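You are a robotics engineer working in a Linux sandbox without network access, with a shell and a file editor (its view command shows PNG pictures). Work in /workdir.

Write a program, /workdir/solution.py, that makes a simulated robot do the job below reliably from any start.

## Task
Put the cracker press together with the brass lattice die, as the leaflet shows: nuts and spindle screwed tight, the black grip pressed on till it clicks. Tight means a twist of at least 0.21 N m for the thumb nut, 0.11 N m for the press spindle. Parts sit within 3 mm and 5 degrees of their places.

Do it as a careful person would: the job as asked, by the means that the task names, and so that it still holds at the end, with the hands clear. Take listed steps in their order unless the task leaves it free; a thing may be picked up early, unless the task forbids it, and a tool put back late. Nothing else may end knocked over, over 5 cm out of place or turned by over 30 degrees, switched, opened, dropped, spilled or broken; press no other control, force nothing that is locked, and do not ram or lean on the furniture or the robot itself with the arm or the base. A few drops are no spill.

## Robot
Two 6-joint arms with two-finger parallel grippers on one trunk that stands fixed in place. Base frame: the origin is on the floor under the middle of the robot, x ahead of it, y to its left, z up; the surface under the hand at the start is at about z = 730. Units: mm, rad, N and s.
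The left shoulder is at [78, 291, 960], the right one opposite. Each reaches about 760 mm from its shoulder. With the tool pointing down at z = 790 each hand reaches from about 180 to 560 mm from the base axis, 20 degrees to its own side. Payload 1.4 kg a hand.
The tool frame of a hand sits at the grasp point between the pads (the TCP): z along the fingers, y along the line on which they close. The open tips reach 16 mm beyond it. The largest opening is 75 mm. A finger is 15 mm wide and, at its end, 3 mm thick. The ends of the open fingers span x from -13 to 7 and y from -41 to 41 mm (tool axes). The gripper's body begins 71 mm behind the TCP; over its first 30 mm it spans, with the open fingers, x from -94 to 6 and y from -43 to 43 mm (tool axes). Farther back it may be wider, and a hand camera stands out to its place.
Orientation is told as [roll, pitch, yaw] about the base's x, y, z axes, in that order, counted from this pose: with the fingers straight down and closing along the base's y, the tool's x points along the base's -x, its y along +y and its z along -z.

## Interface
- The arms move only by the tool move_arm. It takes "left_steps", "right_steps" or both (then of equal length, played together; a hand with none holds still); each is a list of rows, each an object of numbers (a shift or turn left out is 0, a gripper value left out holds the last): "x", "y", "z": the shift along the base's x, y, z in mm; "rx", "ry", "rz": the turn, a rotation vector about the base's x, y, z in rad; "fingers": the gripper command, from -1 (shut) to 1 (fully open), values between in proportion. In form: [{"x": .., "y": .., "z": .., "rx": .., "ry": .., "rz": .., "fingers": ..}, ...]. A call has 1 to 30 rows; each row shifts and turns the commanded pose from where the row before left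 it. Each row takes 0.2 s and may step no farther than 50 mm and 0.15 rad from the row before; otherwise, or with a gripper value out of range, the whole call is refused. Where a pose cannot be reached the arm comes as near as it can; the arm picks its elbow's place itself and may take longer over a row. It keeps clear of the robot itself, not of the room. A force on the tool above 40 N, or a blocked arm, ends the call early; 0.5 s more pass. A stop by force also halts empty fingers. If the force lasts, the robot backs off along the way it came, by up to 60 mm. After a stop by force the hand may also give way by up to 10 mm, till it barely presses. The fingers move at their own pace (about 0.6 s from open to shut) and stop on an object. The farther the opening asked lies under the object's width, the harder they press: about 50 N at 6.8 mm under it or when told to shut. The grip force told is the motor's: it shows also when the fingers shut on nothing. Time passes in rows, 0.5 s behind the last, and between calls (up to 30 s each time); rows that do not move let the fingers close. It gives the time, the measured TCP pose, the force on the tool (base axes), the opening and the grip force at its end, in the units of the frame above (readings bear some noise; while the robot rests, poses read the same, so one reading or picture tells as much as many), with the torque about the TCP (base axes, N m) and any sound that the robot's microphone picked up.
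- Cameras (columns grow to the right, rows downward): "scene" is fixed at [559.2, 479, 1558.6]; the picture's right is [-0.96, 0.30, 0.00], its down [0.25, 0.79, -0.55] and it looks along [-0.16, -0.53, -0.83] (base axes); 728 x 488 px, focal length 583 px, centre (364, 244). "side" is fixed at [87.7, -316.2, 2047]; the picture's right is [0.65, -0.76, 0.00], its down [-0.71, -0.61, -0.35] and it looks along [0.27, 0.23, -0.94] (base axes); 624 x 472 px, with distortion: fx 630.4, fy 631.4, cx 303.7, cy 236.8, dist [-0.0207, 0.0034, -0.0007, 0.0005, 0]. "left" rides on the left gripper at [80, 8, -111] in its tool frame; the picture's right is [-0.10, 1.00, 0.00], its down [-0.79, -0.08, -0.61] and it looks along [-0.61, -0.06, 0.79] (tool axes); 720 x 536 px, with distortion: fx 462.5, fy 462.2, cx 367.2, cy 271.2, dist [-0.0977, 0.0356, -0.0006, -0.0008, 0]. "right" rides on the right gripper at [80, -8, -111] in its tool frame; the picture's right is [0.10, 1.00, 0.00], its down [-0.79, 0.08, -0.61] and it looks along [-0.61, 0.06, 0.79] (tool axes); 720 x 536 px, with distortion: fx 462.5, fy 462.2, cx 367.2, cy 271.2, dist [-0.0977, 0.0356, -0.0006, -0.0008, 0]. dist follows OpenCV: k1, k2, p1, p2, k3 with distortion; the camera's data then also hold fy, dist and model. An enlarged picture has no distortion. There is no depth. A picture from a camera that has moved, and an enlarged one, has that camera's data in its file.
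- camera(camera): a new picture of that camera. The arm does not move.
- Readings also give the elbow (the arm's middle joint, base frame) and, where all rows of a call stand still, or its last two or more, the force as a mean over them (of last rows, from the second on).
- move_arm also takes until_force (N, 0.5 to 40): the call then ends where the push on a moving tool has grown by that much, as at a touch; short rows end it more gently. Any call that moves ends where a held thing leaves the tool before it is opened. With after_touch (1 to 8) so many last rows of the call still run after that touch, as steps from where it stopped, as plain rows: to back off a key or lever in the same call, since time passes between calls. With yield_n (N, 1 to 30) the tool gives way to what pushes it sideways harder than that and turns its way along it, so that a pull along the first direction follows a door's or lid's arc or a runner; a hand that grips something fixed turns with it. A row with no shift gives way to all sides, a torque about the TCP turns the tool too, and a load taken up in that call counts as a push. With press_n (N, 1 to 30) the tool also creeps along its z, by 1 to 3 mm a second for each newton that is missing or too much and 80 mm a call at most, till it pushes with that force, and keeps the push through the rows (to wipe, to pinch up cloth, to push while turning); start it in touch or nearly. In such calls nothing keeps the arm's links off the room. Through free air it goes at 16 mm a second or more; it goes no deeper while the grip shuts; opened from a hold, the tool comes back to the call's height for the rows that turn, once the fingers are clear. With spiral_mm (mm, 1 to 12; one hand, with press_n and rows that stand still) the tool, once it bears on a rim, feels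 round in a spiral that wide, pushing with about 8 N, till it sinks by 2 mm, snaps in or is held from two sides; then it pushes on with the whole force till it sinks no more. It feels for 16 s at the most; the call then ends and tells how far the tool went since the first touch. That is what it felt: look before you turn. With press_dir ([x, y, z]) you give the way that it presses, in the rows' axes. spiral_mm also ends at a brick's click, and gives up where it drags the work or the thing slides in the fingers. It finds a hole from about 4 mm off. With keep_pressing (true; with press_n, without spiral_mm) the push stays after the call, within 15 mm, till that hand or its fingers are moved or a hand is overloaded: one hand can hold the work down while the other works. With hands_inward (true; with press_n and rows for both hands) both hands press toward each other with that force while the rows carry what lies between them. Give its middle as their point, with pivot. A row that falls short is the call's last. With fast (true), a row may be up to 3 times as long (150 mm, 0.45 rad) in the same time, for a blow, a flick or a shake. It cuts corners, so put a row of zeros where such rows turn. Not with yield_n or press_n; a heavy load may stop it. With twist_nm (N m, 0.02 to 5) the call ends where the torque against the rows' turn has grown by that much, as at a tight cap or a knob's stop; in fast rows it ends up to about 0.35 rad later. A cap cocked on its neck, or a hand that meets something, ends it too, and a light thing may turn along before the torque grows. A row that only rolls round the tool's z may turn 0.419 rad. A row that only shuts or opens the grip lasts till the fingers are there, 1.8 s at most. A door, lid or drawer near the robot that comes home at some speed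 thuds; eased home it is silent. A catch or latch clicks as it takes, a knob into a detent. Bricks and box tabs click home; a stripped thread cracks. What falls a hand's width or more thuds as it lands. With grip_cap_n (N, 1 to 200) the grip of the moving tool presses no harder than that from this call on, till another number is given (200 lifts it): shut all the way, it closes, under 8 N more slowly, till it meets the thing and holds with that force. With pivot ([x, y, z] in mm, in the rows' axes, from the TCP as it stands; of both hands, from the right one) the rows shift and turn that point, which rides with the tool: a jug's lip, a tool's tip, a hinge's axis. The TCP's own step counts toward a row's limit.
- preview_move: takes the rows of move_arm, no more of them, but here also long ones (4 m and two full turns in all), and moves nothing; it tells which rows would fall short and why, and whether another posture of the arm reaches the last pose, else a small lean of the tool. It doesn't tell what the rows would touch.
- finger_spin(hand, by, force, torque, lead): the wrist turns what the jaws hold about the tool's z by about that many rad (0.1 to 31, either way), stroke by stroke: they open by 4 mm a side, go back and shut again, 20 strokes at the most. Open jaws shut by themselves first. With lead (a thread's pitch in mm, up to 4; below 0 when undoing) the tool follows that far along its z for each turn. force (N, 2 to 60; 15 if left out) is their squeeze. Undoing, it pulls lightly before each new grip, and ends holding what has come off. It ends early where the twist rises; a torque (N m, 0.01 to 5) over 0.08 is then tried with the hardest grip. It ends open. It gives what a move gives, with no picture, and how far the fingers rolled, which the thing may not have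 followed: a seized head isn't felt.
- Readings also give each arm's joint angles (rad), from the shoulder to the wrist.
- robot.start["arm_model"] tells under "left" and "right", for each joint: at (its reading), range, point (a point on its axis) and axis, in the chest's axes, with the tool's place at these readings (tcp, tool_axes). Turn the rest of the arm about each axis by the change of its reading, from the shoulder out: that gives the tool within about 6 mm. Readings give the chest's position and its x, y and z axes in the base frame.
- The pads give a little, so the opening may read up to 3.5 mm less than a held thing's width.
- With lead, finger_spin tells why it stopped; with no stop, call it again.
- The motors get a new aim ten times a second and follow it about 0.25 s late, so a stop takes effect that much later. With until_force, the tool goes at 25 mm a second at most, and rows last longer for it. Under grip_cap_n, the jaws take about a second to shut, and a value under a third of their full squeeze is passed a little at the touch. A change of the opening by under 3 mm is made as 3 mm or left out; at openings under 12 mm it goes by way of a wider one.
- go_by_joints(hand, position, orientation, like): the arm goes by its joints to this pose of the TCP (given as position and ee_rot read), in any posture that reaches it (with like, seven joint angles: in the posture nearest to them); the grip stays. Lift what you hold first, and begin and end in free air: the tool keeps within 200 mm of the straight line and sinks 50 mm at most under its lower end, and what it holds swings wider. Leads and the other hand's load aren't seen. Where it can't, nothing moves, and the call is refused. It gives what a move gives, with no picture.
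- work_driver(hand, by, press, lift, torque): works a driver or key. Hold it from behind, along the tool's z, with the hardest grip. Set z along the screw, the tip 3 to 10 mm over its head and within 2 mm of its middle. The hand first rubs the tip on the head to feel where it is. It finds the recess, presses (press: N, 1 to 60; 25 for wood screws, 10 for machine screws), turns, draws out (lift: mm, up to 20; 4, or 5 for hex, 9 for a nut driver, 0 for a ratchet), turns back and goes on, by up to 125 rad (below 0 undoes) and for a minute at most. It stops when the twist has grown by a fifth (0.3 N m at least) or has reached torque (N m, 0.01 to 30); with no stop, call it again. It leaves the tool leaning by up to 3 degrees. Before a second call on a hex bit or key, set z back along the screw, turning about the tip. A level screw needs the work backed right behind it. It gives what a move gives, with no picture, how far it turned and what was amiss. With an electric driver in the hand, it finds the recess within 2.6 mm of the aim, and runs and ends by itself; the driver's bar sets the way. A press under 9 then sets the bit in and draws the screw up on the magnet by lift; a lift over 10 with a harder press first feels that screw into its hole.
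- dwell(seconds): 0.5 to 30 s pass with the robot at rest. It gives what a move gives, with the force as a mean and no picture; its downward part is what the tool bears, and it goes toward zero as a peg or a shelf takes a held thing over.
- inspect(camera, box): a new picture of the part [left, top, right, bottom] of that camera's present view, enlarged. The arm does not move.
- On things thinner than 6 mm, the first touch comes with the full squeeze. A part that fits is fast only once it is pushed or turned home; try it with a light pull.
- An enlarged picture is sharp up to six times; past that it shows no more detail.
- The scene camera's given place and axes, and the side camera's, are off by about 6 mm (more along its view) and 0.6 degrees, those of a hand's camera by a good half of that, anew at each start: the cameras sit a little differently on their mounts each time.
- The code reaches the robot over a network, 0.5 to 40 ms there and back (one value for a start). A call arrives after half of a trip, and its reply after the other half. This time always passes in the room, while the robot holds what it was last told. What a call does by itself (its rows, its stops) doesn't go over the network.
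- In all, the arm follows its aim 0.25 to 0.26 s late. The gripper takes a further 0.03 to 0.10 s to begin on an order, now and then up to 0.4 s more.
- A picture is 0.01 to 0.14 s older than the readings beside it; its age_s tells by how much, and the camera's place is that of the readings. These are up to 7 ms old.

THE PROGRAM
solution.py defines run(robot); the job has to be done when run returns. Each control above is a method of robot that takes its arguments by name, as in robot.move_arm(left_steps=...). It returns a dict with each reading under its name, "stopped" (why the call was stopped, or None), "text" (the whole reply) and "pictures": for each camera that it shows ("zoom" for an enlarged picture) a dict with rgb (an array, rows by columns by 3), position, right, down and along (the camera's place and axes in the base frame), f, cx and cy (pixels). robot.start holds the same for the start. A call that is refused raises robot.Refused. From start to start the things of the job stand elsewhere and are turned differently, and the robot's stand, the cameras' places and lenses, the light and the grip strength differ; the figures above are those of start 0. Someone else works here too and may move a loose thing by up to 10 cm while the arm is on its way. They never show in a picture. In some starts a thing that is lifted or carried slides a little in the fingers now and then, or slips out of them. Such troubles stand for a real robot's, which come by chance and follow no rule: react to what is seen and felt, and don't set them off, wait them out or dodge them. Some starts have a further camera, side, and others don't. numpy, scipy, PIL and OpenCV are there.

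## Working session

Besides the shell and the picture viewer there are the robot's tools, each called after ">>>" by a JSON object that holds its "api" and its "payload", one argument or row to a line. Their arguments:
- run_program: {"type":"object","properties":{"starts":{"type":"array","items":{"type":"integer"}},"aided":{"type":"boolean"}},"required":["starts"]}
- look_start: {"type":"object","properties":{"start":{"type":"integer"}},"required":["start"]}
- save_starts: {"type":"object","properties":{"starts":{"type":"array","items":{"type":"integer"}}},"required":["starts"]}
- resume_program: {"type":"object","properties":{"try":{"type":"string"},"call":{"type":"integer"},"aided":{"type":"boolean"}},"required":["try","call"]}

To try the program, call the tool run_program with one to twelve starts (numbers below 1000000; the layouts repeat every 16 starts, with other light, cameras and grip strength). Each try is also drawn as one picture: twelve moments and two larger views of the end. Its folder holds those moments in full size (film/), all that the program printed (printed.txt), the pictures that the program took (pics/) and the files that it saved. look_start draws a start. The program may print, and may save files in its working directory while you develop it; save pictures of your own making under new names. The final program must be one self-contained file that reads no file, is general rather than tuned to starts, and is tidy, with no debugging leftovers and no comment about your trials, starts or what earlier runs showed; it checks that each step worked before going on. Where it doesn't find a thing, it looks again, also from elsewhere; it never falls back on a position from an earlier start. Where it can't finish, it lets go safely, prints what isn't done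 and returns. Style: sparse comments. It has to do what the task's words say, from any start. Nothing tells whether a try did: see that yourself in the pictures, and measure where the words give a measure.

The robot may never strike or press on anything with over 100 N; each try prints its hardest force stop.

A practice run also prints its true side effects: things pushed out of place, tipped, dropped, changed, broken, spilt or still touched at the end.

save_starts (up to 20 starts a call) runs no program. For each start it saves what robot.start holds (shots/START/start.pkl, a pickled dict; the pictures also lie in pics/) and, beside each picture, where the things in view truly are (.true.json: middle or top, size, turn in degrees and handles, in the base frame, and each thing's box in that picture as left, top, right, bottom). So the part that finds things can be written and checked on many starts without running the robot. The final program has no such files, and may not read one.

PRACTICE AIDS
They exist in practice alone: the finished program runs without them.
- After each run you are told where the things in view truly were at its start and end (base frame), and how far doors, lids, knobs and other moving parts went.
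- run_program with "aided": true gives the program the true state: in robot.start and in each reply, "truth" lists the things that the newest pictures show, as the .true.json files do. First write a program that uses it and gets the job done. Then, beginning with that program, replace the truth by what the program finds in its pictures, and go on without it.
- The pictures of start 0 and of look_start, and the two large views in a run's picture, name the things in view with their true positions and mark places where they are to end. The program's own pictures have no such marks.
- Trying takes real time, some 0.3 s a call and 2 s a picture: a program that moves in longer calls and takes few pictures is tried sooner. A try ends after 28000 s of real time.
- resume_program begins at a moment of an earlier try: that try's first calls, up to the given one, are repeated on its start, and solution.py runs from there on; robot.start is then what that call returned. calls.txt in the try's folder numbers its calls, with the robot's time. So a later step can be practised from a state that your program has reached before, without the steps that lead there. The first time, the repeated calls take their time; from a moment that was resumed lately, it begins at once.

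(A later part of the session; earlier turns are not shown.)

```bash
cd /workdir && cat src/f_hand.py src/g_job.py
```

```text
# ---------------------------------------------------------------- handling


def unspun(T, like):
    """The pose T without its spin about its own axis, counted from another pose."""
    return pose(between(like[:3, 2], T[:3, 2]) @ like[:3, :3], T[:3, 3])


def alike(kind, T, like):
    """Of the poses in which a part looks as it does at T, the one nearest to another pose."""
    if kind.sides:
        return min(T @ spins(kind.sides), key=lambda S: norm(diff(S, like)[3:]))
    return unspun(T, like)


class Handler(Finder):
    """Takes parts and sets them down."""

    def snap(self, name, view, items):  # DEV
        import dbg  # DEV
        dbg.snap(f"v{self.robot.n:04d}_{name}", view, items)  # DEV

    def holds(self, arm):
        return arm.load is not None and abs(arm.gap + 1 - arm.load.kind.width) < 5

    def grasp(self, arm, thing, tool):
        kind = thing.kind
        self.approach(arm, shift(z=kind.hover) @ tool, kind.width + 12)
        level = abs(thing.T[2, 2]) > 0.99 or abs(thing.T[2, 2]) < 0.1 and kind.lies
        slop = spread(3, 3, 0.1, 0.001, 0.001, 0.05) if level else spread(3, 3, 2, 0.06, 0.06, 0.08)
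        for near in (False, True):
            view = arm.look()
            cov = arm.doubt(arm.seeming(view, thing.T)) + slop
            T, score, _ = locate(view, kind.shape, thing.T, cov, self.around(thing.T, thing))
            P("  seen", kind.name, round(score, 2), dd(T, thing.T))  # DEV
            self.snap("seen", view, [(kind.shape, T)])  # DEV
            if score > 0.3:
                tool, thing.T = alike(kind, T, thing.T) @ inv(thing.T) @ tool, T
            elif not near:
                raise Trouble(f"the {kind.name} is not where it was")
            if not near:
                arm.reach(tool)
            arm.settle(tool, 1.0, tries=4)
            P("  at", dd(arm.tool, tool))  # DEV
        arm.fingers(0, grip_cap_n=kind.squeeze)
        pad = thing.T @ shift(z=kind.pad)
        off = diff(inv(arm.tool) @ pad, inv(tool) @ pad)
        arm.load = Thing(kind, nudge(inv(tool) @ pad, off * (1, 0, 1, 0, 1, 0)) @ shift(z=-kind.pad))
        P("  gap", kind.name, arm.gap, arm.reading("gripper_force"))  # DEV
        if not self.holds(arm):
            arm.load = None
            arm.fingers(kind.width + 12)
            raise Trouble(f"the fingers missed the {kind.name}")
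        (self.loose if thing in self.loose else self.fixed).remove(thing)

    def take(self, arm, thing, tool):
        self.grasp(arm, thing, tool)
        self.lift(arm)
        self.check_load(arm)

    def lift(self, arm):
        """Go straight up, far enough to bring the load off the stand if it is there."""
        kind, T = arm.load.kind, arm.carrying(arm.x)
        rise = kind.hover + 5
        if norm(T[:2, 3] - self.stand[:2, 3]) < 70:
            rise = max(5, BOARD + kind.seat + kind.entry + 20 - T[2, 3])
        arm.reach(shift(z=rise) @ arm.tool)

    def check_load(self, arm):
        """See how the part sits in the fingers, and where the stand is."""
        load, kind = arm.load, arm.load.kind
        if not self.holds(arm):
            raise Trouble(f"the {kind.name} has left the fingers")
        view = arm.look()
        expected = view.tool @ load.T
        hiding = self.around(expected)
        T, score, _ = locate(view, kind.shape, expected, spread(1.2, 1.2, 1.2, 0.015, 0.015, 0.015), hiding)
        first = score  # DEV
        if score < 0.6:
            wider = locate(view, kind.shape, expected, self.slide_doubt(view.tool, expected), hiding)
            if wider[1] > score + 0.1:
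                T, score, _ = wider
        was = load.T  # DEV
        if score > 0.35:
            load.T = inv(view.tool) @ (T if kind.sides or kind is GRIP else unspun(T, expected))
        seen = 0  # DEV
        if norm(T[:2, 3] - self.stand[:2, 3]) < 90:
            if kind is YOKE:
                seen = self.watch(arm)
            else:
                seen = self.anchor(arm, view, (kind.shape, T))
        P("  load", kind.name, round(first, 2), round(score, 2), round(seen, 2), dd(load.T, was), arm.gap)  # DEV
        self.snap("load", view, [(kind.shape, arm.tool @ load.T)] + self.around(self.stand))  # DEV

    @staticmethod
    def slide_doubt(tool, T):
        """Covariance of a held part's pose if it may have slid or swung between the pads."""
        x, y, z = tool[:3, :3].T
        modes = np.array([[*4 * x, 0, 0, 0], [*4 * z, 0, 0, 0], 0.12 * np.r_[np.cross(y, T[:3, 3] - apply(tool, PAD)), y]])
        return modes.T @ modes + spread(0.5, 0.5, 0.5, 0.01, 0.01, 0.01)

    def watch(self, arm):
        """Let the other hand's camera tell where this hand's load is."""
        other = self.other(arm)
        if norm(other.q - PARK) < 0.2:
            return 0
        view = other.look()
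        self.anchor(other, view, (arm.load.kind.shape, arm.carrying(arm.x)))
        return arm.learn(arm.carrying, view, arm.load.kind.shape, self.around(self.stand))

    def insert(self, arm, seat, last):
        kind = arm.load.kind
        goal = alike(kind, seat, last @ arm.load.T)

        def at(z, x=0.0, y=0.0, yaw=0.0):
            return arm.relaxed(shift(x, y, z) @ goal @ spin(yaw) @ inv(arm.load.T), kind.play)

        def height():
            self.check_load(arm)
            P("    err", dd(arm.carrying(arm.x), goal), arm.reading("wrist_force"))  # DEV
            return arm.carrying(arm.x)[2, 3] - seat[2, 3]

        def circle(z, radius, turns=4):
            t = np.arange(1, 7.5 * turns + 1) / (7.5 * turns)
            r, a = radius * np.minimum(t / 0.88, (1 - t) / 0.12), 2 * pi * turns * t
            yaw = 0.003 * r * np.sin(1.6 * a) * (kind is YOKE)
            arm.follow([arm.joints_for(at(z, *p)) for p in zip(r * np.cos(a), r * np.sin(a), yaw)])

        def check_way():
            if min(slack(arm.joints_for(at(z))) for z in (kind.drop, kind.entry + 20)) < 0 \
                    or self.room(arm, at(kind.drop), arm.gap) < -1.5:
                raise Trouble(f"the {kind.name} sits badly in the fingers")

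        check_way()
        self.travel(arm, arm.joints_for(at(kind.entry + 20)))
        if kind is YOKE:
            self.face(self.other(arm), apply(self.stand, 175 * UP), 0, rad(70), 240)
        self.check_load(arm)
        for attempt in range(4):
            check_way()
            arm.reach(at(kind.entry + 5), pace=6)
            arm.settle(at(kind.entry + 5), 1.0, tries=4)
            arm.reach(at(max(kind.entry - 6, 0)), -1.0 * UP, rows=5)
            if height() < kind.entry - 3:
                break
            circle(max(kind.entry - 6, 0), 7 + attempt)
            if height() < kind.entry - 3:
                break
            arm.reach(at(kind.entry + 14))
            self.check_load(arm)
        else:
            raise Trouble(f"the {kind.name} would not go in")
        arm.reach(at(kind.drop), -1.5 * UP * (not kind.drop), pace=6, rows=3)
        for attempt in range(4):
            if height() < kind.drop + 3:
                return
            circle(kind.drop, 7 + attempt)
        raise Trouble(f"the {kind.name} would not go home")

    def release(self, arm):
        load, arm.load = arm.load, None
        thing = Thing(load.kind.plain, arm.tool @ load.T)
        arm.trim = np.zeros(6)
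        arm.follow([arm.q] * 2, ())
        arm.fingers(load.kind.width + 4)
        arm.reach(shift(z=load.kind.hover + load.kind.drop) @ arm.tool, pace=8)
        return thing

    def free_spots(self, kind, near):
        """Rest poses on the board, the roomy and near ones first."""
        spots = []
        for x, y in itertools.product(range(-150, 100, 25), range(-250, 251, 25)):
            p = self.centre + (x, y, 0)
            room = min(t.clearance(np.array([p + z * UP for z in (5, 25, 65)]).T, 120) for t in self.things)
            if room > kind.size / 2 + 12:
                spots.append((0.15 * norm((p - near)[:2]) - min(room - kind.size / 2, 50), p))
        spots.sort(key=lambda s: s[0])
        apart = []
        for _, p in spots:
            if all(norm(p - q) > 70 for q in apart):
                apart.append(p)
        return [shift(*p) @ T for p in apart for T in rests(kind.plain)[::2]]

    def set_down(self, arm, tool):
        self.travel(arm, arm.joints_for(shift(z=30) @ tool))
        T = tool @ arm.load.T
        self.check_load(arm)
        arm.reach(T @ inv(arm.load.T), -1.5 * UP, pace=5)
        self.loose.append(self.release(arm))

    def put_back(self, arm):
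        """Lay the load on a free spot of the board."""
        kind = arm.load.kind
        for T in self.free_spots(kind, arm.tool[:3, 3]):
            tool = self.easiest(arm, self.options(arm, spun(kind, T, inv(arm.load.T)), 35), 35, kind.width + 4, [])[1]
            if tool is not None:
                return self.set_down(arm, tool)
        raise NoWay(f"no place to lay the {kind.name} down")

    def foresee(self, thing, seat, coming):
        """What it will cost to bring a part to its seat once some others are on the stand."""
        now, self.fixed = self.fixed, [*self.fixed, *coming]
        cost, self.fixed = self.plan(thing, seat)[0], now
        return cost

    def shunt(self, thing, seat, coming=()):
        """Lay a part anew so that it can be brought to its seat in one grasp."""
        plain, best = thing.kind, (np.inf,)
        kinds = [plain] + [plain.held_at(*end) for end in plain.ends]
        self.loose.remove(thing)
        for i, T in enumerate(self.free_spots(plain, thing.middle)):
            if i > 80 or i > 20 and best[0] < 25:
                break
            onward = self.foresee(Thing(plain, T), seat, coming)
            for kind in kinds if onward < best[0] - 2 else ():
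                cost, *way = self.plan(Thing(kind, thing.T), T)
                best = min(best, (cost + onward, kind, T, *way), key=lambda b: b[0])
        self.loose.append(thing)
        if best[0] == np.inf:
            raise NoWay(f"no way to take the {plain.name}")
        _, thing.kind, T, arm, first, last = best
        P("shunt", best[0], thing.kind.pad, self.where(Thing(plain, T)))  # DEV
        self.take(arm, thing, first)
        self.set_down(arm, alike(plain, T, last @ arm.load.T) @ inv(arm.load.T))

    def seated(self, arm, kind, seat):
        """The part that the hand's camera finds on or about its seat, and whether it is in place."""
        view, rest_at = arm.look(), shift(z=kind.drop * bool(kind.pitch)) @ seat
        self.anchor(arm, view, (kind.shape, rest_at))
        T, score, _ = locate(view, kind.shape, rest_at, spread(1, 1, 2, 0.03, 0.03, 0.02 + 0.3 * (kind is GRIP)), self.around(seat))
        P("  seated", kind.name, round(score, 2), dd(T, rest_at))  # DEV
        self.snap("seated", view, [(kind.shape, T)] + self.around(self.stand))  # DEV
        return Thing(kind, T, score), norm(T[:3, 3] - rest_at[:3, 3]) < 3 and lean(T) < rad(5)
# ---------------------------------------------------------------- the job

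NOTCH = 0.07


class Job(Handler):
    """Builds the press step by step."""

    def seat(self, kind, y=0.0):
        return self.stand @ shift(0, y, kind.seat) @ spin(pi / 2 * (kind is YOKE))

    def prepare(self):
        self.find_stand()
        for arm in self.arms:
            score = arm.find_fingers(self.robot.start["pictures"][arm.side])
            P("fingers", round(score, 2))  # DEV
        self.survey([view for arm in self.arms for view in self.calibrate(arm)])

    def fetch(self, kind, seat):
        """Pick a part up so that it can go on its seat: the arm, and its tool pose there."""
        for _ in range(4):
            things = [t for t in self.loose if t.kind is kind]
            if not things:
                raise Trouble(f"the {kind.name} is nowhere to be seen")
            thing, (cost, arm, first, last) = min(((t, self.plan(t, seat)) for t in things), key=lambda p: p[1][0])
            if not thing.examined:
                self.examine(arm or self.nearest(thing), thing)
                cost, arm, first, last = self.plan(thing, seat)
            P("plan", kind.name, arm and arm.side, round(cost, 1), arm and np.degrees([acos(-first[2, 2]), acos(-last[2, 2])]))  # DEV
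            if arm:
                self.take(arm, thing, first)
                return arm, last
            self.shunt(thing, seat)
        raise Trouble(f"no way to bring the {kind.name} to the stand")

    def nearest(self, thing):
        return min(self.arms, key=lambda arm: norm(thing.middle - arm.chain.base))

    def make_way(self):
        """Lay the spindle anew if it would be hard to take once the yoke is on."""
        coming = [Thing(YOKE, self.seat(YOKE))] + [Thing(NUT, self.seat(NUT, y)) for y in (ROD, -ROD)]
        for thing in [t for t in self.loose if t.kind is SPINDLE]:
            if self.foresee(thing, self.seat(SPINDLE), coming) > 12:
                self.examine(self.nearest(thing), thing)
                with suppress(NoWay):
                    self.shunt(thing, self.seat(SPINDLE), coming)

    def place(self, kind, y=0.0):
        seat = self.seat(kind, y)
        arm, last = self.fetch(kind, seat)
        self.insert(arm, seat, last)
        self.release(arm)
        thing, fine = self.seated(arm, kind, seat)
        self.fixed.append(Thing(kind, shift(z=kind.drop * bool(kind.pitch)) @ seat))

    # ------------------------------------------------------------ screwing

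    def screw_at(self, kind, y):
        return min((t for t in self.fixed if t.kind is kind), key=lambda t: norm(t.T[:3, 3] - self.seat(kind, y)[:3, 3]))

    def sweep(self, thing, seat):
        """The longest clear stroke about a screw's axis: the arm and its tool poses, clockwise from above."""
        kind, best = thing.kind, (0, None, None)
        yoke = [t for t in self.fixed if t.kind is YOKE]
        for arm, tilt in itertools.product(self.arms, rad([57, 65, 50, 42])):
            run = []
            for heading in np.arange(2.2, -2.2, -NOTCH):
                tool = shift(*seat[:3, 3] + kind.turn_at * UP) @ pose(aim(heading, tilt)) @ shift(z=-8)
                fine = (min(slack(arm.joints_for(shift(z=z) @ tool)) for z in (0, 10, 35)) > 0.08
                        and self.room(arm, tool, kind.width + 14, skip=[thing] + yoke, enough=10, alone=True) >= 10
                        and self.room(arm, shift(z=8) @ tool, kind.width + 14, skip=[thing], enough=10, alone=True) >= 10)
                run = run + [tool] if fine else []
                merit = min(len(run), 33) - 12 * abs(tilt - rad(57))
                if merit > best[0]:
                    best = merit, arm, run
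        if best[1] is None:
            raise NoWay(f"no room to turn the {kind.name}")
        return best[1:]

    def gauge(self, arm, thing, seat):
        """How far a screw stands above its seat, and how sure that is."""
        view = arm.look()
        s = self.anchor(arm, view)
        T = shift(z=thing.T[2, 3] - seat[2, 3]) @ seat
        T, score, _ = locate(view, thing.kind.shape, T, spread(0.5, 0.5, 1.5, 0.003, 0.003, 0.003), [(YOKED, self.stand)])
        self.snap("gauge", view, [(YOKED, self.stand), (thing.kind.shape, T)])  # DEV
        P("  gauge", thing.kind.name, round(s, 2), round(score, 2), dd(T, seat)[:3], "count", round(thing.T[2, 3] - seat[2, 3], 2), self.robot.screws(seat))  # DEV
        return T[2, 3] - seat[2, 3], score

    def come_to(self, thing, seat):
        arm, tools = self.sweep(thing, seat)
        P("sweep", arm.side, len(tools), np.degrees(acos(-tools[0][2, 2])))  # DEV
        height = thing.T[2, 3] - seat[2, 3]
        self.approach(arm, shift(z=height + 25) @ tools[0], thing.kind.width + 14)
        self.gauge(arm, thing, seat)
        arm.reach(shift(z=height) @ tools[0])
        return arm, tools

    def leave(self, arm):
        arm.reach(shift(z=28) @ arm.tool_at(arm.goal))

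    def stroke(self, arm, thing, seat, tools, squeeze, pace, **options):
        """Grip, turn and come back open. Gives the angle turned, and whether a rising twist ended it."""
        kind, height = thing.kind, max(thing.T[2, 3] - seat[2, 3], 0)
        qs = np.array([arm.joints_for(shift(z=height) @ T) for T in tools])

        def along(a, b, step):
            n = np.linspace(a, b, int(np.ceil(abs(b - a) / step)) + 1)[1:]
            return list(np.array([np.interp(n, np.arange(len(qs)), q) for q in qs.T]).T)

        arm.fingers(0, grip_cap_n=squeeze)
        gap, end, stopped = arm.gap, len(qs) - 1, False
        if abs(gap + 1 - kind.width) > 5:
            arm.fingers(kind.width + 14)
            raise Trouble(f"the fingers missed the {kind.name}")
        try:
            arm.follow(along(0, 1, min(pace, 1)) + along(1, end - 1, pace) + along(end - 1, end, min(pace, 1)), -0.5 * UP, **options)
        except Stopped:
            end, stopped = int(np.argmin(norm(qs - arm.q, axis=1))), True
        P("    stroke", end, stopped, gap, arm.gap, arm.reading("gripper_force"), arm.reading("torque"), dd(arm.tool, shift(z=height) @ tools[end]), self.heard)  # DEV
        arm.fingers(kind.width + 14)
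        arm.follow(along(end, 0, 2) + [qs[0]], ())
        thing.T = shift(z=-end * NOTCH / (2 * pi) * kind.pitch) @ thing.T
        return end * NOTCH, stopped

    def run_down(self, kind, y, left):
        """Turn a screw until it stands so far above its seat."""
        seat, thing = self.seat(kind, y), self.screw_at(kind, y)
        arm, tools = self.come_to(thing, seat)
        for i in itertools.count(1):
            notches = int((thing.T[2, 3] - seat[2, 3] - left) / kind.pitch * 2 * pi / NOTCH)
            if notches < 3:
                break
            self.stroke(arm, thing, seat, tools[:notches + 1], 12, 2)
            if i % 3 == 0:
                self.gauge(arm, thing, seat)
        self.gauge(arm, thing, seat)
        self.leave(arm)

    def tighten(self, kind, y):
        """Turn a screw until it stops the hand. Gives the angle that took."""
        seat, thing, total = self.seat(kind, y), self.screw_at(kind, y), 0
        arm, tools = self.come_to(thing, seat)
        for _ in range(10):
            angle, stopped = self.stroke(arm, thing, seat, tools[:16], kind.wrench, 0.5, twist_nm=kind.twist)
            total += angle
            self.gauge(arm, thing, seat)
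            if stopped:
                self.leave(arm)
                return total
        self.leave(arm)
        P("NOT TIGHT")  # DEV
        return total

    def tighten_nuts(self):
        for y in (ROD, -ROD, ROD, -ROD):
            P("tightened", y, self.tighten(NUT, y))

    def click(self):
        seat, thing = self.seat(GRIP), self.screw_at(GRIP, 0)
        _, arm, tool, _ = self.plan(thing, seat)
        if arm is None:
            raise NoWay("no room to press the grip")
        self.grasp(arm, thing, tool)
        self.heard.clear()
        down = arm.tool
        for force in (8, 12, 16, 20, 24, 28):
            arm.reach(down, -force * UP, rows=3)
            P("  press", force, arm.reading("wrist_force"), dd(arm.tool, down), self.heard)  # DEV
            if self.heard:
                break
        arm.reach(down, rows=3)
        self.fixed.append(self.release(arm))
        self.seated(arm, GRIP, seat)
        if not self.heard:
            raise Trouble("the grip did not click")

    # ------------------------------------------------------------ the whole

    def recover(self):
        for arm in self.arms:
            if self.holds(arm):
                self.lift(arm)
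                self.put_back(arm)
            arm.load = None
        for arm in self.arms:
            self.park(arm)
        self.survey()

    def steps(self):
        yield "find the parts", self.prepare
        for kind in (DIE, RING, BARREL, PISTON, COLLAR):
            yield f"set in the {kind.name}", partial(self.place, kind)
        yield "lay the spindle ready", self.make_way
        yield "put the yoke on", partial(self.place, YOKE)
        for y in (ROD, -ROD):
            yield "start a thumb nut", partial(self.place, NUT, y)
            yield "run a thumb nut down", partial(self.run_down, NUT, y, 0.2)
        yield "tighten the thumb nuts", self.tighten_nuts
        yield "start the spindle", partial(self.place, SPINDLE)
        yield "run the spindle down", partial(self.run_down, SPINDLE, 0, 0.3)
        yield "tighten the spindle", partial(self.tighten, SPINDLE, 0)
        yield "put the grip on", partial(self.place, GRIP)
        yield "press the grip home", self.click

    def attempt(self, step):
        for tries in range(5):
            try:
                if tries:
                    self.recover()
                return step()
            except Trouble as trouble:
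                P("TROUBLE", trouble, self.robot.n, self.now["time_s"])  # DEV
                last = trouble
        raise last

    def work(self, skip=0):
        steps = list(self.steps())
        for i, (name, step) in enumerate(steps):
            if i < skip:  # DEV
                continue  # DEV
            self.mark(i, name)  # DEV
            try:
                self.attempt(step)
            except Trouble as trouble:
                print(f"Stopped, as {trouble}. Not done:", "; ".join(name for name, _ in steps[i:]))
                break
        for arm in self.arms:
            self.park(arm)

    def mark(self, i, name):  # DEV
        import dbg  # DEV
        P("=====", i, name)  # DEV
        dbg.checkpoint(self, f"{i:02d}")  # DEV


def run(robot):
    cv2.setNumThreads(1)
    Job(robot).work()
```

```bash
cd /workdir && cat build.py tmp/whole.py dev/dbg.py tmp/t33.py tmp/ed.py tmp/s.py; ls dev tmp runs | head -150
```

```text
import glob,sys
def text(files): return "\n\n".join(open(f).read().strip("\n")+"\n" for f in files)
src=sorted(glob.glob('/workdir/src/[a-z]_*.py'))
open('/workdir/dev/core.py','w').write(text(src))
if len(sys.argv)>1 and sys.argv[1]=='final': open('/workdir/solution.py','w').write(__import__('re').sub(r'\n\n\n+( +)',r'\n\n\1',''.join(l for l in text(src).splitlines(True) if '# DEV' not in l)))
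elif len(sys.argv)>1: open('/workdir/solution.py','w').write("import sys\nsys.path.insert(0,'/workdir/dev')\n"+open(sys.argv[1]).read())
import os; os.environ['OPENBLAS_NUM_THREADS']='1'
from dbg import *
import traceback
def run(robot):
    cv2.setNumThreads(1); spy=Spy(robot); job=Job(spy)
    try: job.work()
    except Exception: P(traceback.format_exc()); print(traceback.format_exc()[-600:])
    P('END',spy.n,job.now['time_s'],time.process_time()); print('t',job.now['time_s'])
from tl import *
import core
LOG=None
def P(*a):
    global LOG
    if LOG is None: LOG=open('log.txt','w')
    print(*a,file=LOG,flush=True)
class Spy:
    def __init__(s,robot,n=0): s.r=robot; s.n=n; s.start=robot.start; s.truth={}; s.note(robot.start); s.rec=[]
    def note(s,r):
        for t in r.get('truth') or []:
            k=t['name']
            if k=='thumb nut': continue
            s.truth[k]=t
        if r.get('truth'):
            n=[t for t in r['truth'] if t['name']=='thumb nut']
            s.nuts=list({tuple(t['centre']):t for t in n}.values())
    def __getattr__(s,name):
        def f(**kw):
            s.n+=1
            r=getattr(s.r,name)(**kw); s.note(r)
            if r.get('stopped'): P('   STOP',s.n,name,r['stopped'])
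            return r
        return f
def tp(spy,name):
    t=spy.truth[name]; return t['centre'],t['yaw'],t['tilt']
def checkpoint(cell,name,extra=None):
    r=cell.robot; cell.robot=None; now=cell.now; cell.now={k:v for k,v in now.items() if k!='pictures'}
    pickle.dump((r.n,cell,extra),open(f'ck_{name}.pkl','wb')); cell.robot=r; cell.now=now; P('CHECKPOINT',name,r.n,'t',cell.now['time_s'])
def restore(robot,path):
    n,cell,extra=pickle.load(open(path,'rb')); cell.robot=Spy(robot,n); cell.now.update(robot.start)
    for a in cell.arms:
        if not hasattr(a,'goal'): a.goal,a.trim,a.push=a.chain.ik(a.cmd),np.zeros(6),np.zeros(6)
    return cell,extra
def keep(name,obj): pickle.dump(obj,open(name+'.pkl','wb'))
def shot(name,v,items=(),scale=1,gamma=.8): cv2.imwrite(name+'.png',draw(v,list(items),scale,None,gamma)[...,::-1])
KN=dict(zip('lattice die,star die,sealing ring,press barrel,piston,barrel collar,press yoke,thumb nut,press spindle,hand grip'.split(','),(DIE,STAR,RING,BARREL,PISTON,COLLAR,YOKE,NUT,SPINDLE,GRIP)))
def truepose(t):
    k=KN[t['name']]
    T=shift(*t['centre'])@spin(rad(t['yaw']))
    if t['tilt']>45: T=T@spin(pi/2)@tip(pi/2)
    return T@shift(*-k.middle)
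def setup(robot):
    spy=Spy(robot); c=Cell(spy); t=spy.truth['star die']['centre']
    c.stand=shift(t[0]+135,t[1]-240,742); c.things=[Thing(FRAME,c.stand),Thing(LEAFLET,c.stand),Thing(SOCKET,c.stand@shift(82,-151))]
    c.things+=[Thing(KN[t['name']],truepose(t)) for t in list(spy.truth.values())+spy.nuts if t['name'] in KN]
    for a in c.arms:
        P('fingers',a.find_fingers(robot.start['pictures'][a.side]))
    for a in c.arms: c.travel(a,PARK)
    for a in c.arms:
        target=apply(c.stand,(0,0,90)); d=target-a.chain.base; h0=atan2(d[1],d[0])
        for dh,tilt,dist in((0,20,330),(35,35,300),(-35,35,300),(0,50,260),(0,10,260)):
            q=a.joints_for(facing(target,h0+rad(dh),rad(tilt),dist))
            if slack(q)<0 or c.room(a,a.tool_at(q),75)<20: P('skip',dh,tilt); continue
            c.travel(a,q); v=a.look(); T0=v.T; s=a.anchor(v,STAND,c.stand,c.around(c.stand,c.things[0])); P(a.side,round(s,2),dd(T0,v.T))
        c.travel(a,PARK)
    return c
def box_of(view,X,margin=12):
    uv=view.pixel(X); lo,hi=uv.min(0)-margin,uv.max(0)+margin; size=np.array([view.w,view.h])
    k=np.clip(((hi-lo)/size).max(),1/6,1); a=np.clip((lo+hi-k*size)/2,0,size*(1-k))
    return [int(x) for x in(*a,*(a+k*size))]
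def pick(c,thing,seat,rise,tag=''):
    k=thing.kind; cost,a,A,B=c.plan(thing,seat,rise); P('plan',k.name,a.side,round(cost,1),np.degrees(atan2(-A[2,0],-A[2,2])))
    o=c.other(a)
    if norm(o.q-PARK)>.2: c.travel(o,PARK)
    G=inv(thing.T)@A; a.fingers(min(75,k.width+12),grip_cap_n=k.squeeze); c.travel(a,a.joints_for(shift(z=k.hover)@A))
    for i in range(2):
        v=a.look(); cov=a.doubt(v,thing.T)+spread(3,3,.1,.001,.001,.05)
        T,s,_=locate(v,k.shape,thing.T,cov,c.around(thing.T,thing)); P('  seen',round(s,2),dd(T,thing.T)); thing.T=T
        goal=shift(*(T[:3,3]-(A@inv(G))[:3,3]))@A
        if k.sides: goal=T@G
        if i==0: a.reach(goal)
        a.settle(goal,1.,tries=4); P('  at',dd(a.tool,goal))
    a.fingers(0); P('  gap',a.gap,a.reading('gripper_force')); held=inv(a.tool)@thing.T; held[1,3]-=(held@shift(z=k.pad))[1,3]
    c.things.remove(thing); a.load=Thing(k,held); a.reach(shift(z=k.hover+10)@a.tool);P('  lag',(a.goal-a.q)*1e3,'unit',a.chain.jacobian(a.q)[2]/STIFFNESS*1e3); a.P[PLAY,PLAY]+=np.diag(PLAY_SIZE**2)
    v=a.look(); z=a.look(box_of(v,apply(a.tool@held,k.cloud))); keep('hand'+tag,(v,z,held))
    T,s,cov=locate(z,k.shape,a.tool@held,spread(1.5,1.5,1.5,.02,.02,.02)); shot('hand'+tag,z,[(k.shape,T)],2)
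    P('  in hand',round(s,2),dd(inv(a.tool)@T,held),np.sqrt(np.diag(cov)),a.gap); a.load.T=inv(a.tool)@T
    return a,B@inv(G)

def seer(c,a,seat):
    k=a.load.kind
    def see(tag,save=False):
        v=a.look(); T,s,_=locate(v,k.shape,a.tool@a.load.T,spread(.7,.7,.7,.01,.01,.01)); v.covers.append((k.shape,T))
        held=inv(a.tool)@T; s2=a.anchor(v,STAND,c.stand,c.around(c.stand,c.things[0]))
        if save: shot(tag,v,[(k.shape,a.tool@held),(STAND,c.stand)],2)
        P(tag,round(s,2),round(s2,2),'held',dd(held,a.load.T)[[0,1,2,4]],'err',dd(a.tool@held,seat),'F',a.reading('wrist_force'),'lag',np.round((a.goal-a.q)*1e3))
        return v
    return see
def getv(f):
    v,items=pickle.load(open(f,'rb')); v.tone=cv2.GaussianBlur(16*np.sqrt(v.rgb.astype(np.float32)+8),(0,0),.7); return v,items
def sheet(files,cols=3,w=520,crop=None,fn='/workdir/tmp/a.png',gamma=.8):
    ims=[]
    for f in files:
        v,items=getv(f); im=draw(v,[i for i in items if any(s.lines or s.circle for s in i[0])],2,None,gamma)
        ims.append(im if crop is None else im[crop[1]*2:crop[3]*2,crop[0]*2:crop[2]*2])
    mont(ims,cols,w,fn,[os.path.basename(f)[:-4] for f in files])
def nut_truth(c,p):
    t=min(c.robot.nuts,key=lambda t:norm(np.array(t['centre'])-p)); return t['centre'],t['yaw'],t['tilt']
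def wrench(a):
    q=a.q; tau=STIFFNESS*(a.chain.ik(a.cmd)-q); return np.linalg.solve(a.chain.jacobian(q).T,tau)*(1,1,1,1e-3,1e-3,1e-3)
def retone(v):
    v.tone=cv2.GaussianBlur(16*np.sqrt(v.rgb.astype(np.float32)+8),(0,0),.7); return v
def snap(name,view,items):
    v=view.lean(); v.rgb=cv2.imencode('.jpg',v.rgb,[1,95])[1]; cov=v.covers; v.covers=[(v.gap,cov[0][1]),(75,cov[1][1])]
    names={id(k.shape):k for k in (*PARTS,FRAME)}; keep(name,(v,[(names.get(id(s),'Y'),T) for s,T in items]))
def getv(f):
    v,items=pickle.load(open(f,'rb')); v.rgb=cv2.imdecode(v.rgb,1); v.covers=[(hand_shape(g),T) for g,T in v.covers]
    return retone(v),[(YOKED if k=='Y' else k.shape,T) for k,T in items]
def _screws(s,seat):
    out=[]
    if 'press yoke' in s.truth:
        y=s.truth['press yoke']; out.append(('yoke',y['centre'][2],y.get('tilt')))
        out+=[(t['centre'][2],t.get('yaw'),t.get('tilt')) for t in sorted(getattr(s,'nuts',[]),key=lambda t:-t['centre'][1]) if t['centre'][2]>900]
        t=s.truth.get('press spindle')
        if t and t['centre'][2]>900: out.append(('sp',t['centre'][2],t.get('yaw'),t.get('tilt')))
    return out
Spy.screws=_screws
def retone(v):
    for k in ('tone','grain'): v.__dict__.pop(k,None)
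    return v
def slim(view):
    v=view.lean(); v.rgb=cv2.imencode('.jpg',v.rgb,[1,95])[1]; v.covers=[(v.gap,v.covers[0][1]),(75,v.covers[1][1])]; return v
def fat(v):
    v.rgb=cv2.imdecode(v.rgb,1); v.covers=[(hand_shape(g),T) for g,T in v.covers]; return v
def stash(name,stand,fixed,loose,views): keep(name,(stand,fixed,loose,[slim(v) for v in views]))
def unstash(f):
    a,b,c,V=pickle.load(open(f,'rb')); return a,b,c,[fat(v) for v in V]
from t26 import *
import dbg,core
dbg.P=lambda *a:print('[',*a,end='] ') if a[0]=='shunt' else 0
class Fake:
    def __init__(s,st):
        s.start=pickle.load(open(f'/workdir/shots/{st%16}/start.pkl','rb')); s.n=0; s.t=0; s.bad=0
    def screws(s,*a): return 0
    def move_arm(s,**k):
        out={'stopped':None}
        for a in s.job.arms:
            rows=k.get(a.side+'_steps')
            if not rows: continue
            T=getattr(a,'sent',a.read)
            for r in rows:
                T=nudge(T,np.array([r.get(x,0) for x in 'x y z rx ry rz'.split()])); s.t+=.2
                if slack(a.chain.ik(T))<-0.005: s.bad+=1
                if 'fingers' in r: out[a.side+'_finger_gap']=max((r['fingers']+1)*37.5,s.width if r['fingers']<-.99 else 0)
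            a.sent=T; T=a.chain.fk(a.goal); out[a.side+'_position']=T[:3,3]; out[a.side+'_ee_rot']=Rotation.from_matrix(T[:3,:3]@DOWN).as_euler('xyz'); s.t+=.5
        return out
class J(Job):
    def snap(s,*a): pass
    def stash(s,*a): pass
    def mark(s,*a): pass
    def grasp(s,arm,t,tool): s.robot.width=t.kind.width; super().grasp(arm,t,tool)
    def stroke(s,arm,t,*a,**k): s.robot.width=t.kind.width; return super().stroke(arm,t,*a,**k)[0],True
    def shunt(s,*a): print('[shunt',end='] '); super().shunt(*a)
    def call(s,n,**k):
        r=super().call(n,**k); s.heard.append('snap'); return r
    def tour(s,arm,stops):
        v=super().tour(arm,stops)
        if len(v)<len(stops): print('[views',len(v),len(stops),end='] ')
        return v
REAL=bool(os.environ.get('REAL'))
_loc,_pin=core.locate,Survey.pin
def loc(v,sh,T,cov,*a,**k):
    if REAL: _loc(v,sh,T,cov,*a,**k)
    return T,1,cov
def pin(s,k,poses,r):
    if REAL: _pin(s,k,poses,r)
    return Thing(k,poses[0],1)
core.locate=loc; Survey.pin=pin
if not REAL:
    Survey.__init__=lambda *a:None; Arm.learn=lambda *a:1; Arm.doubt=lambda *a:0; Job.missed=lambda *a:False
def camera(s,camera):
    a=s.job.arms[camera=='right']; p=dict(s.start['pictures'][camera]); T=a.read@s.on[camera]
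    p.update(position=T[:3,3],right=T[:3,0],down=T[:3,1],along=T[:3,2]); s.t+=.1; return {'pictures':{camera:p}}
Fake.camera=camera
def mk(s,seed=0):
    rng=np.random.default_rng(s+100*seed); (x0,y0),L,_=truth(s); f=Fake(s); j=J(f); f.job=j; f.on={a.side:inv(a.read)@View(f.start['pictures'][a.side]).T for a in j.arms}
    e=np.r_[rng.normal(0,6,2),0]; st=shift(*e)@shift(x0,y0,742); j.stand=st; j.centre=st[:3,3]; j.fixed=[Thing(FRAME,st),Thing(LEAFLET,st)]
    for a in j.arms: a.x[OFFSET]=rng.normal(0,1,6)*ERROR_SIZE[OFFSET]; a.x[BASE]=e
    j.loose=[Thing(KN[t['name']],shift(*e)@truepose({'yaw':0,'tilt':0,**t})) for t in L if t['name'] in KN]+[Thing(SOCKET,st@shift(82,-151))]
    if s>=16:
        st,fixed,j.loose,_=pickle.load(open(sorted(glob.glob(f'/workdir/runs/028_start{s}/s*_survey.pkl'))[0],'rb'))
        j.stand=st; j.centre=st[:3,3]; j.fixed=fixed
        for a in j.arms: a.x[BASE]=st[:3,3]-(x0,y0,742)
    return j
if __name__=='__main__':
  for s in map(int,sys.argv[1:]):
    j=mk(s); t0=time.time(); print(s,end=' ')
    for name,step in list(j.steps())[1:]:
        try: step()
        except Trouble as e: print('FAIL',name,e,end=' '); break
        if j.robot.bad: print('[bad',name,j.robot.bad,end='] '); j.robot.bad=0
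    else:
        try: [j.park(a) for a in j.arms]
        except Trouble as e: print('FAIL park',e)
    print(len(j.loose),'cpu',round(time.time()-t0),'sim',round(j.robot.t),flush=True)
def sub(p,a,b):
    p='/workdir/src/'+p; s=open(p).read(); assert s.count(a)>=1,(p,a); open(p,'w').write(s.replace(a,b))
import sys
sys.path.insert(0,'/workdir/dev')
from dbg import *
d=sys.argv[1]; fs=sorted(glob.glob(f'/workdir/runs/{d}*/v*.pkl'))
a,b=int(sys.argv[2]),int(sys.argv[3])
fs=[f for f in fs if a<=int(os.path.basename(f)[1:].split('_')[0])<=b]
cols=int(sys.argv[4]) if len(sys.argv)>4 else 3
sheet(fs,cols,1500//cols)
dev:
__pycache__
core.py
dbg.py
geo.py
kin.py
mont.py
rob.py
tl.py
tools.py
truth.py
vis.py

runs:
020_start2
021_start2
022_start2
023_start2
024_start2
025_start2
026_start2
027_start16
027_start17
027_start20
027_start23
027_start28
027_start30
028_start32
028_start33
028_start34
028_start35
028_start36
028_start37
028_start38
028_start39
028_start40
028_start41
028_start44
028_start46
029_start32
029_start39
029_start44
029_start46

tmp:
a.png
b.png
ba.pkl
ba2.pkl
e1.py
e2.py
ed.py
m0.png
m1.png
m2.png
m3.png
o1
o1.txt
o2.txt
s.py
t1.py
t10.py
t11.py
t12.py
t13.py
t14.py
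t15.py
t16.py
t17.py
t18.py
t19.py
t2.py
t20.py
t21.py
t22.py
t23.py
t24.py
t25.py
t26.py
t27.py
t28.py
t3.py
t30.py
t31.py
t32.py
t33.py
t34.py
t35.py
t36.py
t37.py
t4.py
t5.py
t6.py
t7.py
t8.py
t9.py
whole.py
```

```bash
cd /workdir/runs/029_start39 && ls | grep -v '^v0' | head -40; cut -c1-220 log.txt | grep -n -v '^    ' | tail -50; head -c 1500 calls.txt
```

```text
calls.txt
ck_00.pkl
ck_01.pkl
ck_02.pkl
ck_03.pkl
ck_04.pkl
ck_05.pkl
ck_06.pkl
ck_07.pkl
ck_08.pkl
ck_09.pkl
film
film.png
log.txt
pics
printed.txt
s0040_survey.pkl
s0042_examine.pkl
s0077_examine.pkl
s0110_examine.pkl
s0139_examine.pkl
s0173_examine.pkl
s0207_examine.pkl
s0252_examine.pkl
s0290_survey.pkl
s0324_survey.pkl
s0331_examine.pkl
s0386_survey.pkl
s0412_survey.pkl
s0446_survey.pkl
solution.py
114:  seen thumb nut 0.62 [-1.45  1.11  0.01  0.01 -0.01  0.  ]
115:  at [-0.87  0.01  0.12  0.2   0.11 -0.05]
116:  seen thumb nut 0.61 [ 1.21 -0.12  0.05 -0.02 -0.02  0.  ]
117:  at [-0.58  0.26  0.72  0.22 -0.12  0.01]
118:  gap thumb nut 28.5 51.3
119:  load thumb nut 0.78 0.78 0 [ 0.11  0.22  0.25  0.15  0.73 -0.1 ] 28.5
120:TROUBLE the thumb nut sits badly in the fingers 264 348.2
121:  load thumb nut 0.72 0.72 0 [ 0.21 -0.12  0.45  0.04  0.14 -0.03] 28.5
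122:survey [('ar die', 0.58, -134, 241, 17, 0), ('grip', 0.88, -17, -266, 15, 0), ('socket', 0.7, 79, -150, 11, 0), ('mb nut', 0.47, -155, -315, 7, 0), ('pindle', 0.49, -15, -187, 14, 90)]
123:survey [('ar die', 0.63, -135, 242, 17, 0), ('grip', 0.77, -18, -266, 15, 0), ('socket', 0.71, 79, -150, 11, 0), ('mb nut', 0.6, -154, -315, 3, 41), ('mb nut', 0.4, -108, -225, 7, 0), ('pindle', 0.5, -14, -186, 14, 90)]
124:examine thumb nut 0.66 [-107, -226, 7, 0] gone []
125:plan thumb nut right 0.9 [35. 35.]
126:  seen thumb nut 0.74 [-2.96 -0.45 -0.13 -0.01  0.04 -0.01]
127:  at [-0.86  0.16 -0.39 -0.3   0.15  0.3 ]
128:  seen thumb nut 0.68 [ 2.53  1.87 -0.3   0.03  0.09  0.04]
129:  at [-0.23 -0.29 -0.02 -0.22  0.22  0.42]
130:  gap thumb nut 28.2 51.4
131:  load thumb nut 0.79 0.79 0 [-0.18 -0.37  0.3  -0.04  0.45  0.03] 28.2
132:  load thumb nut 0.84 0.84 0.65 [ 0.1   0.18  0.45  0.14  0.35 -0.1 ] 28.2
133:  load thumb nut 0.83 0.83 0.68 [-0.25 -0.23  0.04 -0.    0.06  0.  ] 28.2
135:  load thumb nut 0.81 0.81 0.67 [ 0.03  0.08  0.02  0.03 -0.1  -0.02] 28.2
137:  load thumb nut 0.83 0.83 0.68 [ 0.08  0.23  0.18  0.03 -0.01 -0.02] 28.2
139:  seated thumb nut 0.69 [-0.    0.11  0.63  0.3  -0.41  0.  ]
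140:===== 9 run a thumb nut down
141:CHECKPOINT 09 360 t 488.1
142:sweep left 30 65.0
143:  gauge thumb nut 0.0 0.0 [0.  0.  7.3] count 7.3 [('yoke', 925.0, 0), (945.0, -80.0, 0)]
144:TROUBLE the fingers missed the thumb nut 367 503.9
145:survey [('ar die', 0.57, -134, 242, 17, 0), ('grip', 0.87, -17, -266, 15, 0), ('socket', 0.7, 79, -150, 11, 0), ('mb nut', 0.69, -150, -316, -8, 39), ('pindle', 0.52, -14, -187, 14, 90)]
146:sweep left 30 65.0
147:  gauge thumb nut 0.0 0.0 [0.  0.  7.3] count 7.3 [('yoke', 925.0, 0), (945.0, -80.0, 0)]
148:TROUBLE the fingers missed the thumb nut 393 538.7
149:survey [('grip', 0.87, -17, -267, 15, 0), ('socket', 0.68, 78, -150, 11, 0), ('mb nut', 0.66, -152, -317, -5, 36), ('pindle', 0.49, -14, -187, 14, 90)]
150:survey [('ar die', 0.56, -134, 242, 17, 0), ('grip', 0.8, -18, -267, 15, 0), ('socket', 0.62, 78, -150, 11, 0), ('mb nut', 0.63, -154, -314, 1, 41), ('pindle', 0.48, -15, -187, 14, 90)]
151:sweep left 30 65.0
152:  gauge thumb nut 0.0 0.0 [0.  0.  7.3] count 7.3 [('yoke', 925.0, 0), (945.0, -80.0, 0)]
153:   STOP 452 move_arm stopped in row 1 (left hand): the arm was blocked; the commanded pose is now the measured one
154:TROUBLE stopped in row 1 (left hand): the arm was blocked; the commanded pose is now the measured one 452 617.8
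155:   STOP 453 move_arm stopped in row 4 (left hand): the force on the tool passed its limit at 40 N (the readings are from after the stop); the commanded pose is now the measured one
156:TROUBLE stopped in row 4 (left hand): the force on the tool passed its limit at 40 N (the readings are from after the stop); the commanded pose is now the measured one 453 619.6
157:   STOP 454 move_arm stopped in row 1 (left hand): the arm was blocked; the commanded pose is now the measured one
158:TROUBLE stopped in row 1 (left hand): the arm was blocked; the commanded pose is now the measured one 454 621.0
159:Traceback (most recent call last):
160:  File "solution.py", line 8, in run
163:  File "/workdir/dev/core.py", line 1810, in work
166:  File "/workdir/dev/core.py", line 963, in park
169:  File "/workdir/dev/core.py", line 938, in travel
171:core.NoWay: no clear way for the left arm
172:
173:END 454 621.0 73.882542644
1 3.4 s move_arm
2 7.8 s move_arm
3 7.8 s camera
4 10.4 s move_arm
5 10.4 s camera
6 14.1 s move_arm
7 14.1 s camera
8 16.6 s move_arm
9 16.6 s camera
10 18.2 s move_arm
11 18.3 s camera
12 22.7 s move_arm
13 25.9 s move_arm
14 25.9 s camera
15 28.2 s move_arm
16 28.3 s camera
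17 31.9 s move_arm
18 31.9 s camera
19 34.4 s move_arm
20 34.4 s camera
21 36.7 s move_arm
22 36.7 s camera
23 40.1 s move_arm
24 43.7 s move_arm
25 43.8 s camera
26 45.7 s move_arm
27 45.7 s camera
28 47.7 s move_arm
29 47.8 s camera
30 49.5 s move_arm
31 49.5 s camera
32 53.4 s move_arm
33 55.9 s move_arm
34 56.0 s camera
35 58.0 s move_arm
36 58.0 s camera
37 59.8 s move_arm
38 59.9 s camera
39 61.9 s move_arm
40 61.9 s camera
41 80.1 s move_arm
42 80.1 s camera
43 81.6 s move_arm
44 83.2 s move_arm
45 83.2 s camera
46 84.8 s move_arm
47 85.6 s move_arm
48 86.3 s move_arm
49 87.1 s move_arm
50 87.8 s move_arm
51 87.8 s camera
52 88.7 s move_arm
53 89.4 s move_arm
54 90.2 s move_arm
55 90.9 s move_arm
56 92.3 s move_arm
57 94.1 s move_arm
58 94.1 s camera
59 101.0 s move_arm
60 101.0 s camera
61 102.5 s move_arm
62 103.2 s move_arm
63 104.0 s move_arm
64 104.7 s move_arm
65 105.5 s move_arm
66 107.0 s move_arm
67 107.0 s camera
68 113.7 s move_arm
69 113.7 s camera
70 115.0 s move_arm
71 115.0 s camera
72 116.1 s move_arm
73 117.0 s move_arm
74 119.0 s move_arm
75 119.0 s camera
76 123.7 s move_arm
77 123.7 s camera
78 125.3 s move_arm
79 126.9 s move_arm
80 126.9 s camera
81 128.3 s move_arm
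82 129.1
```

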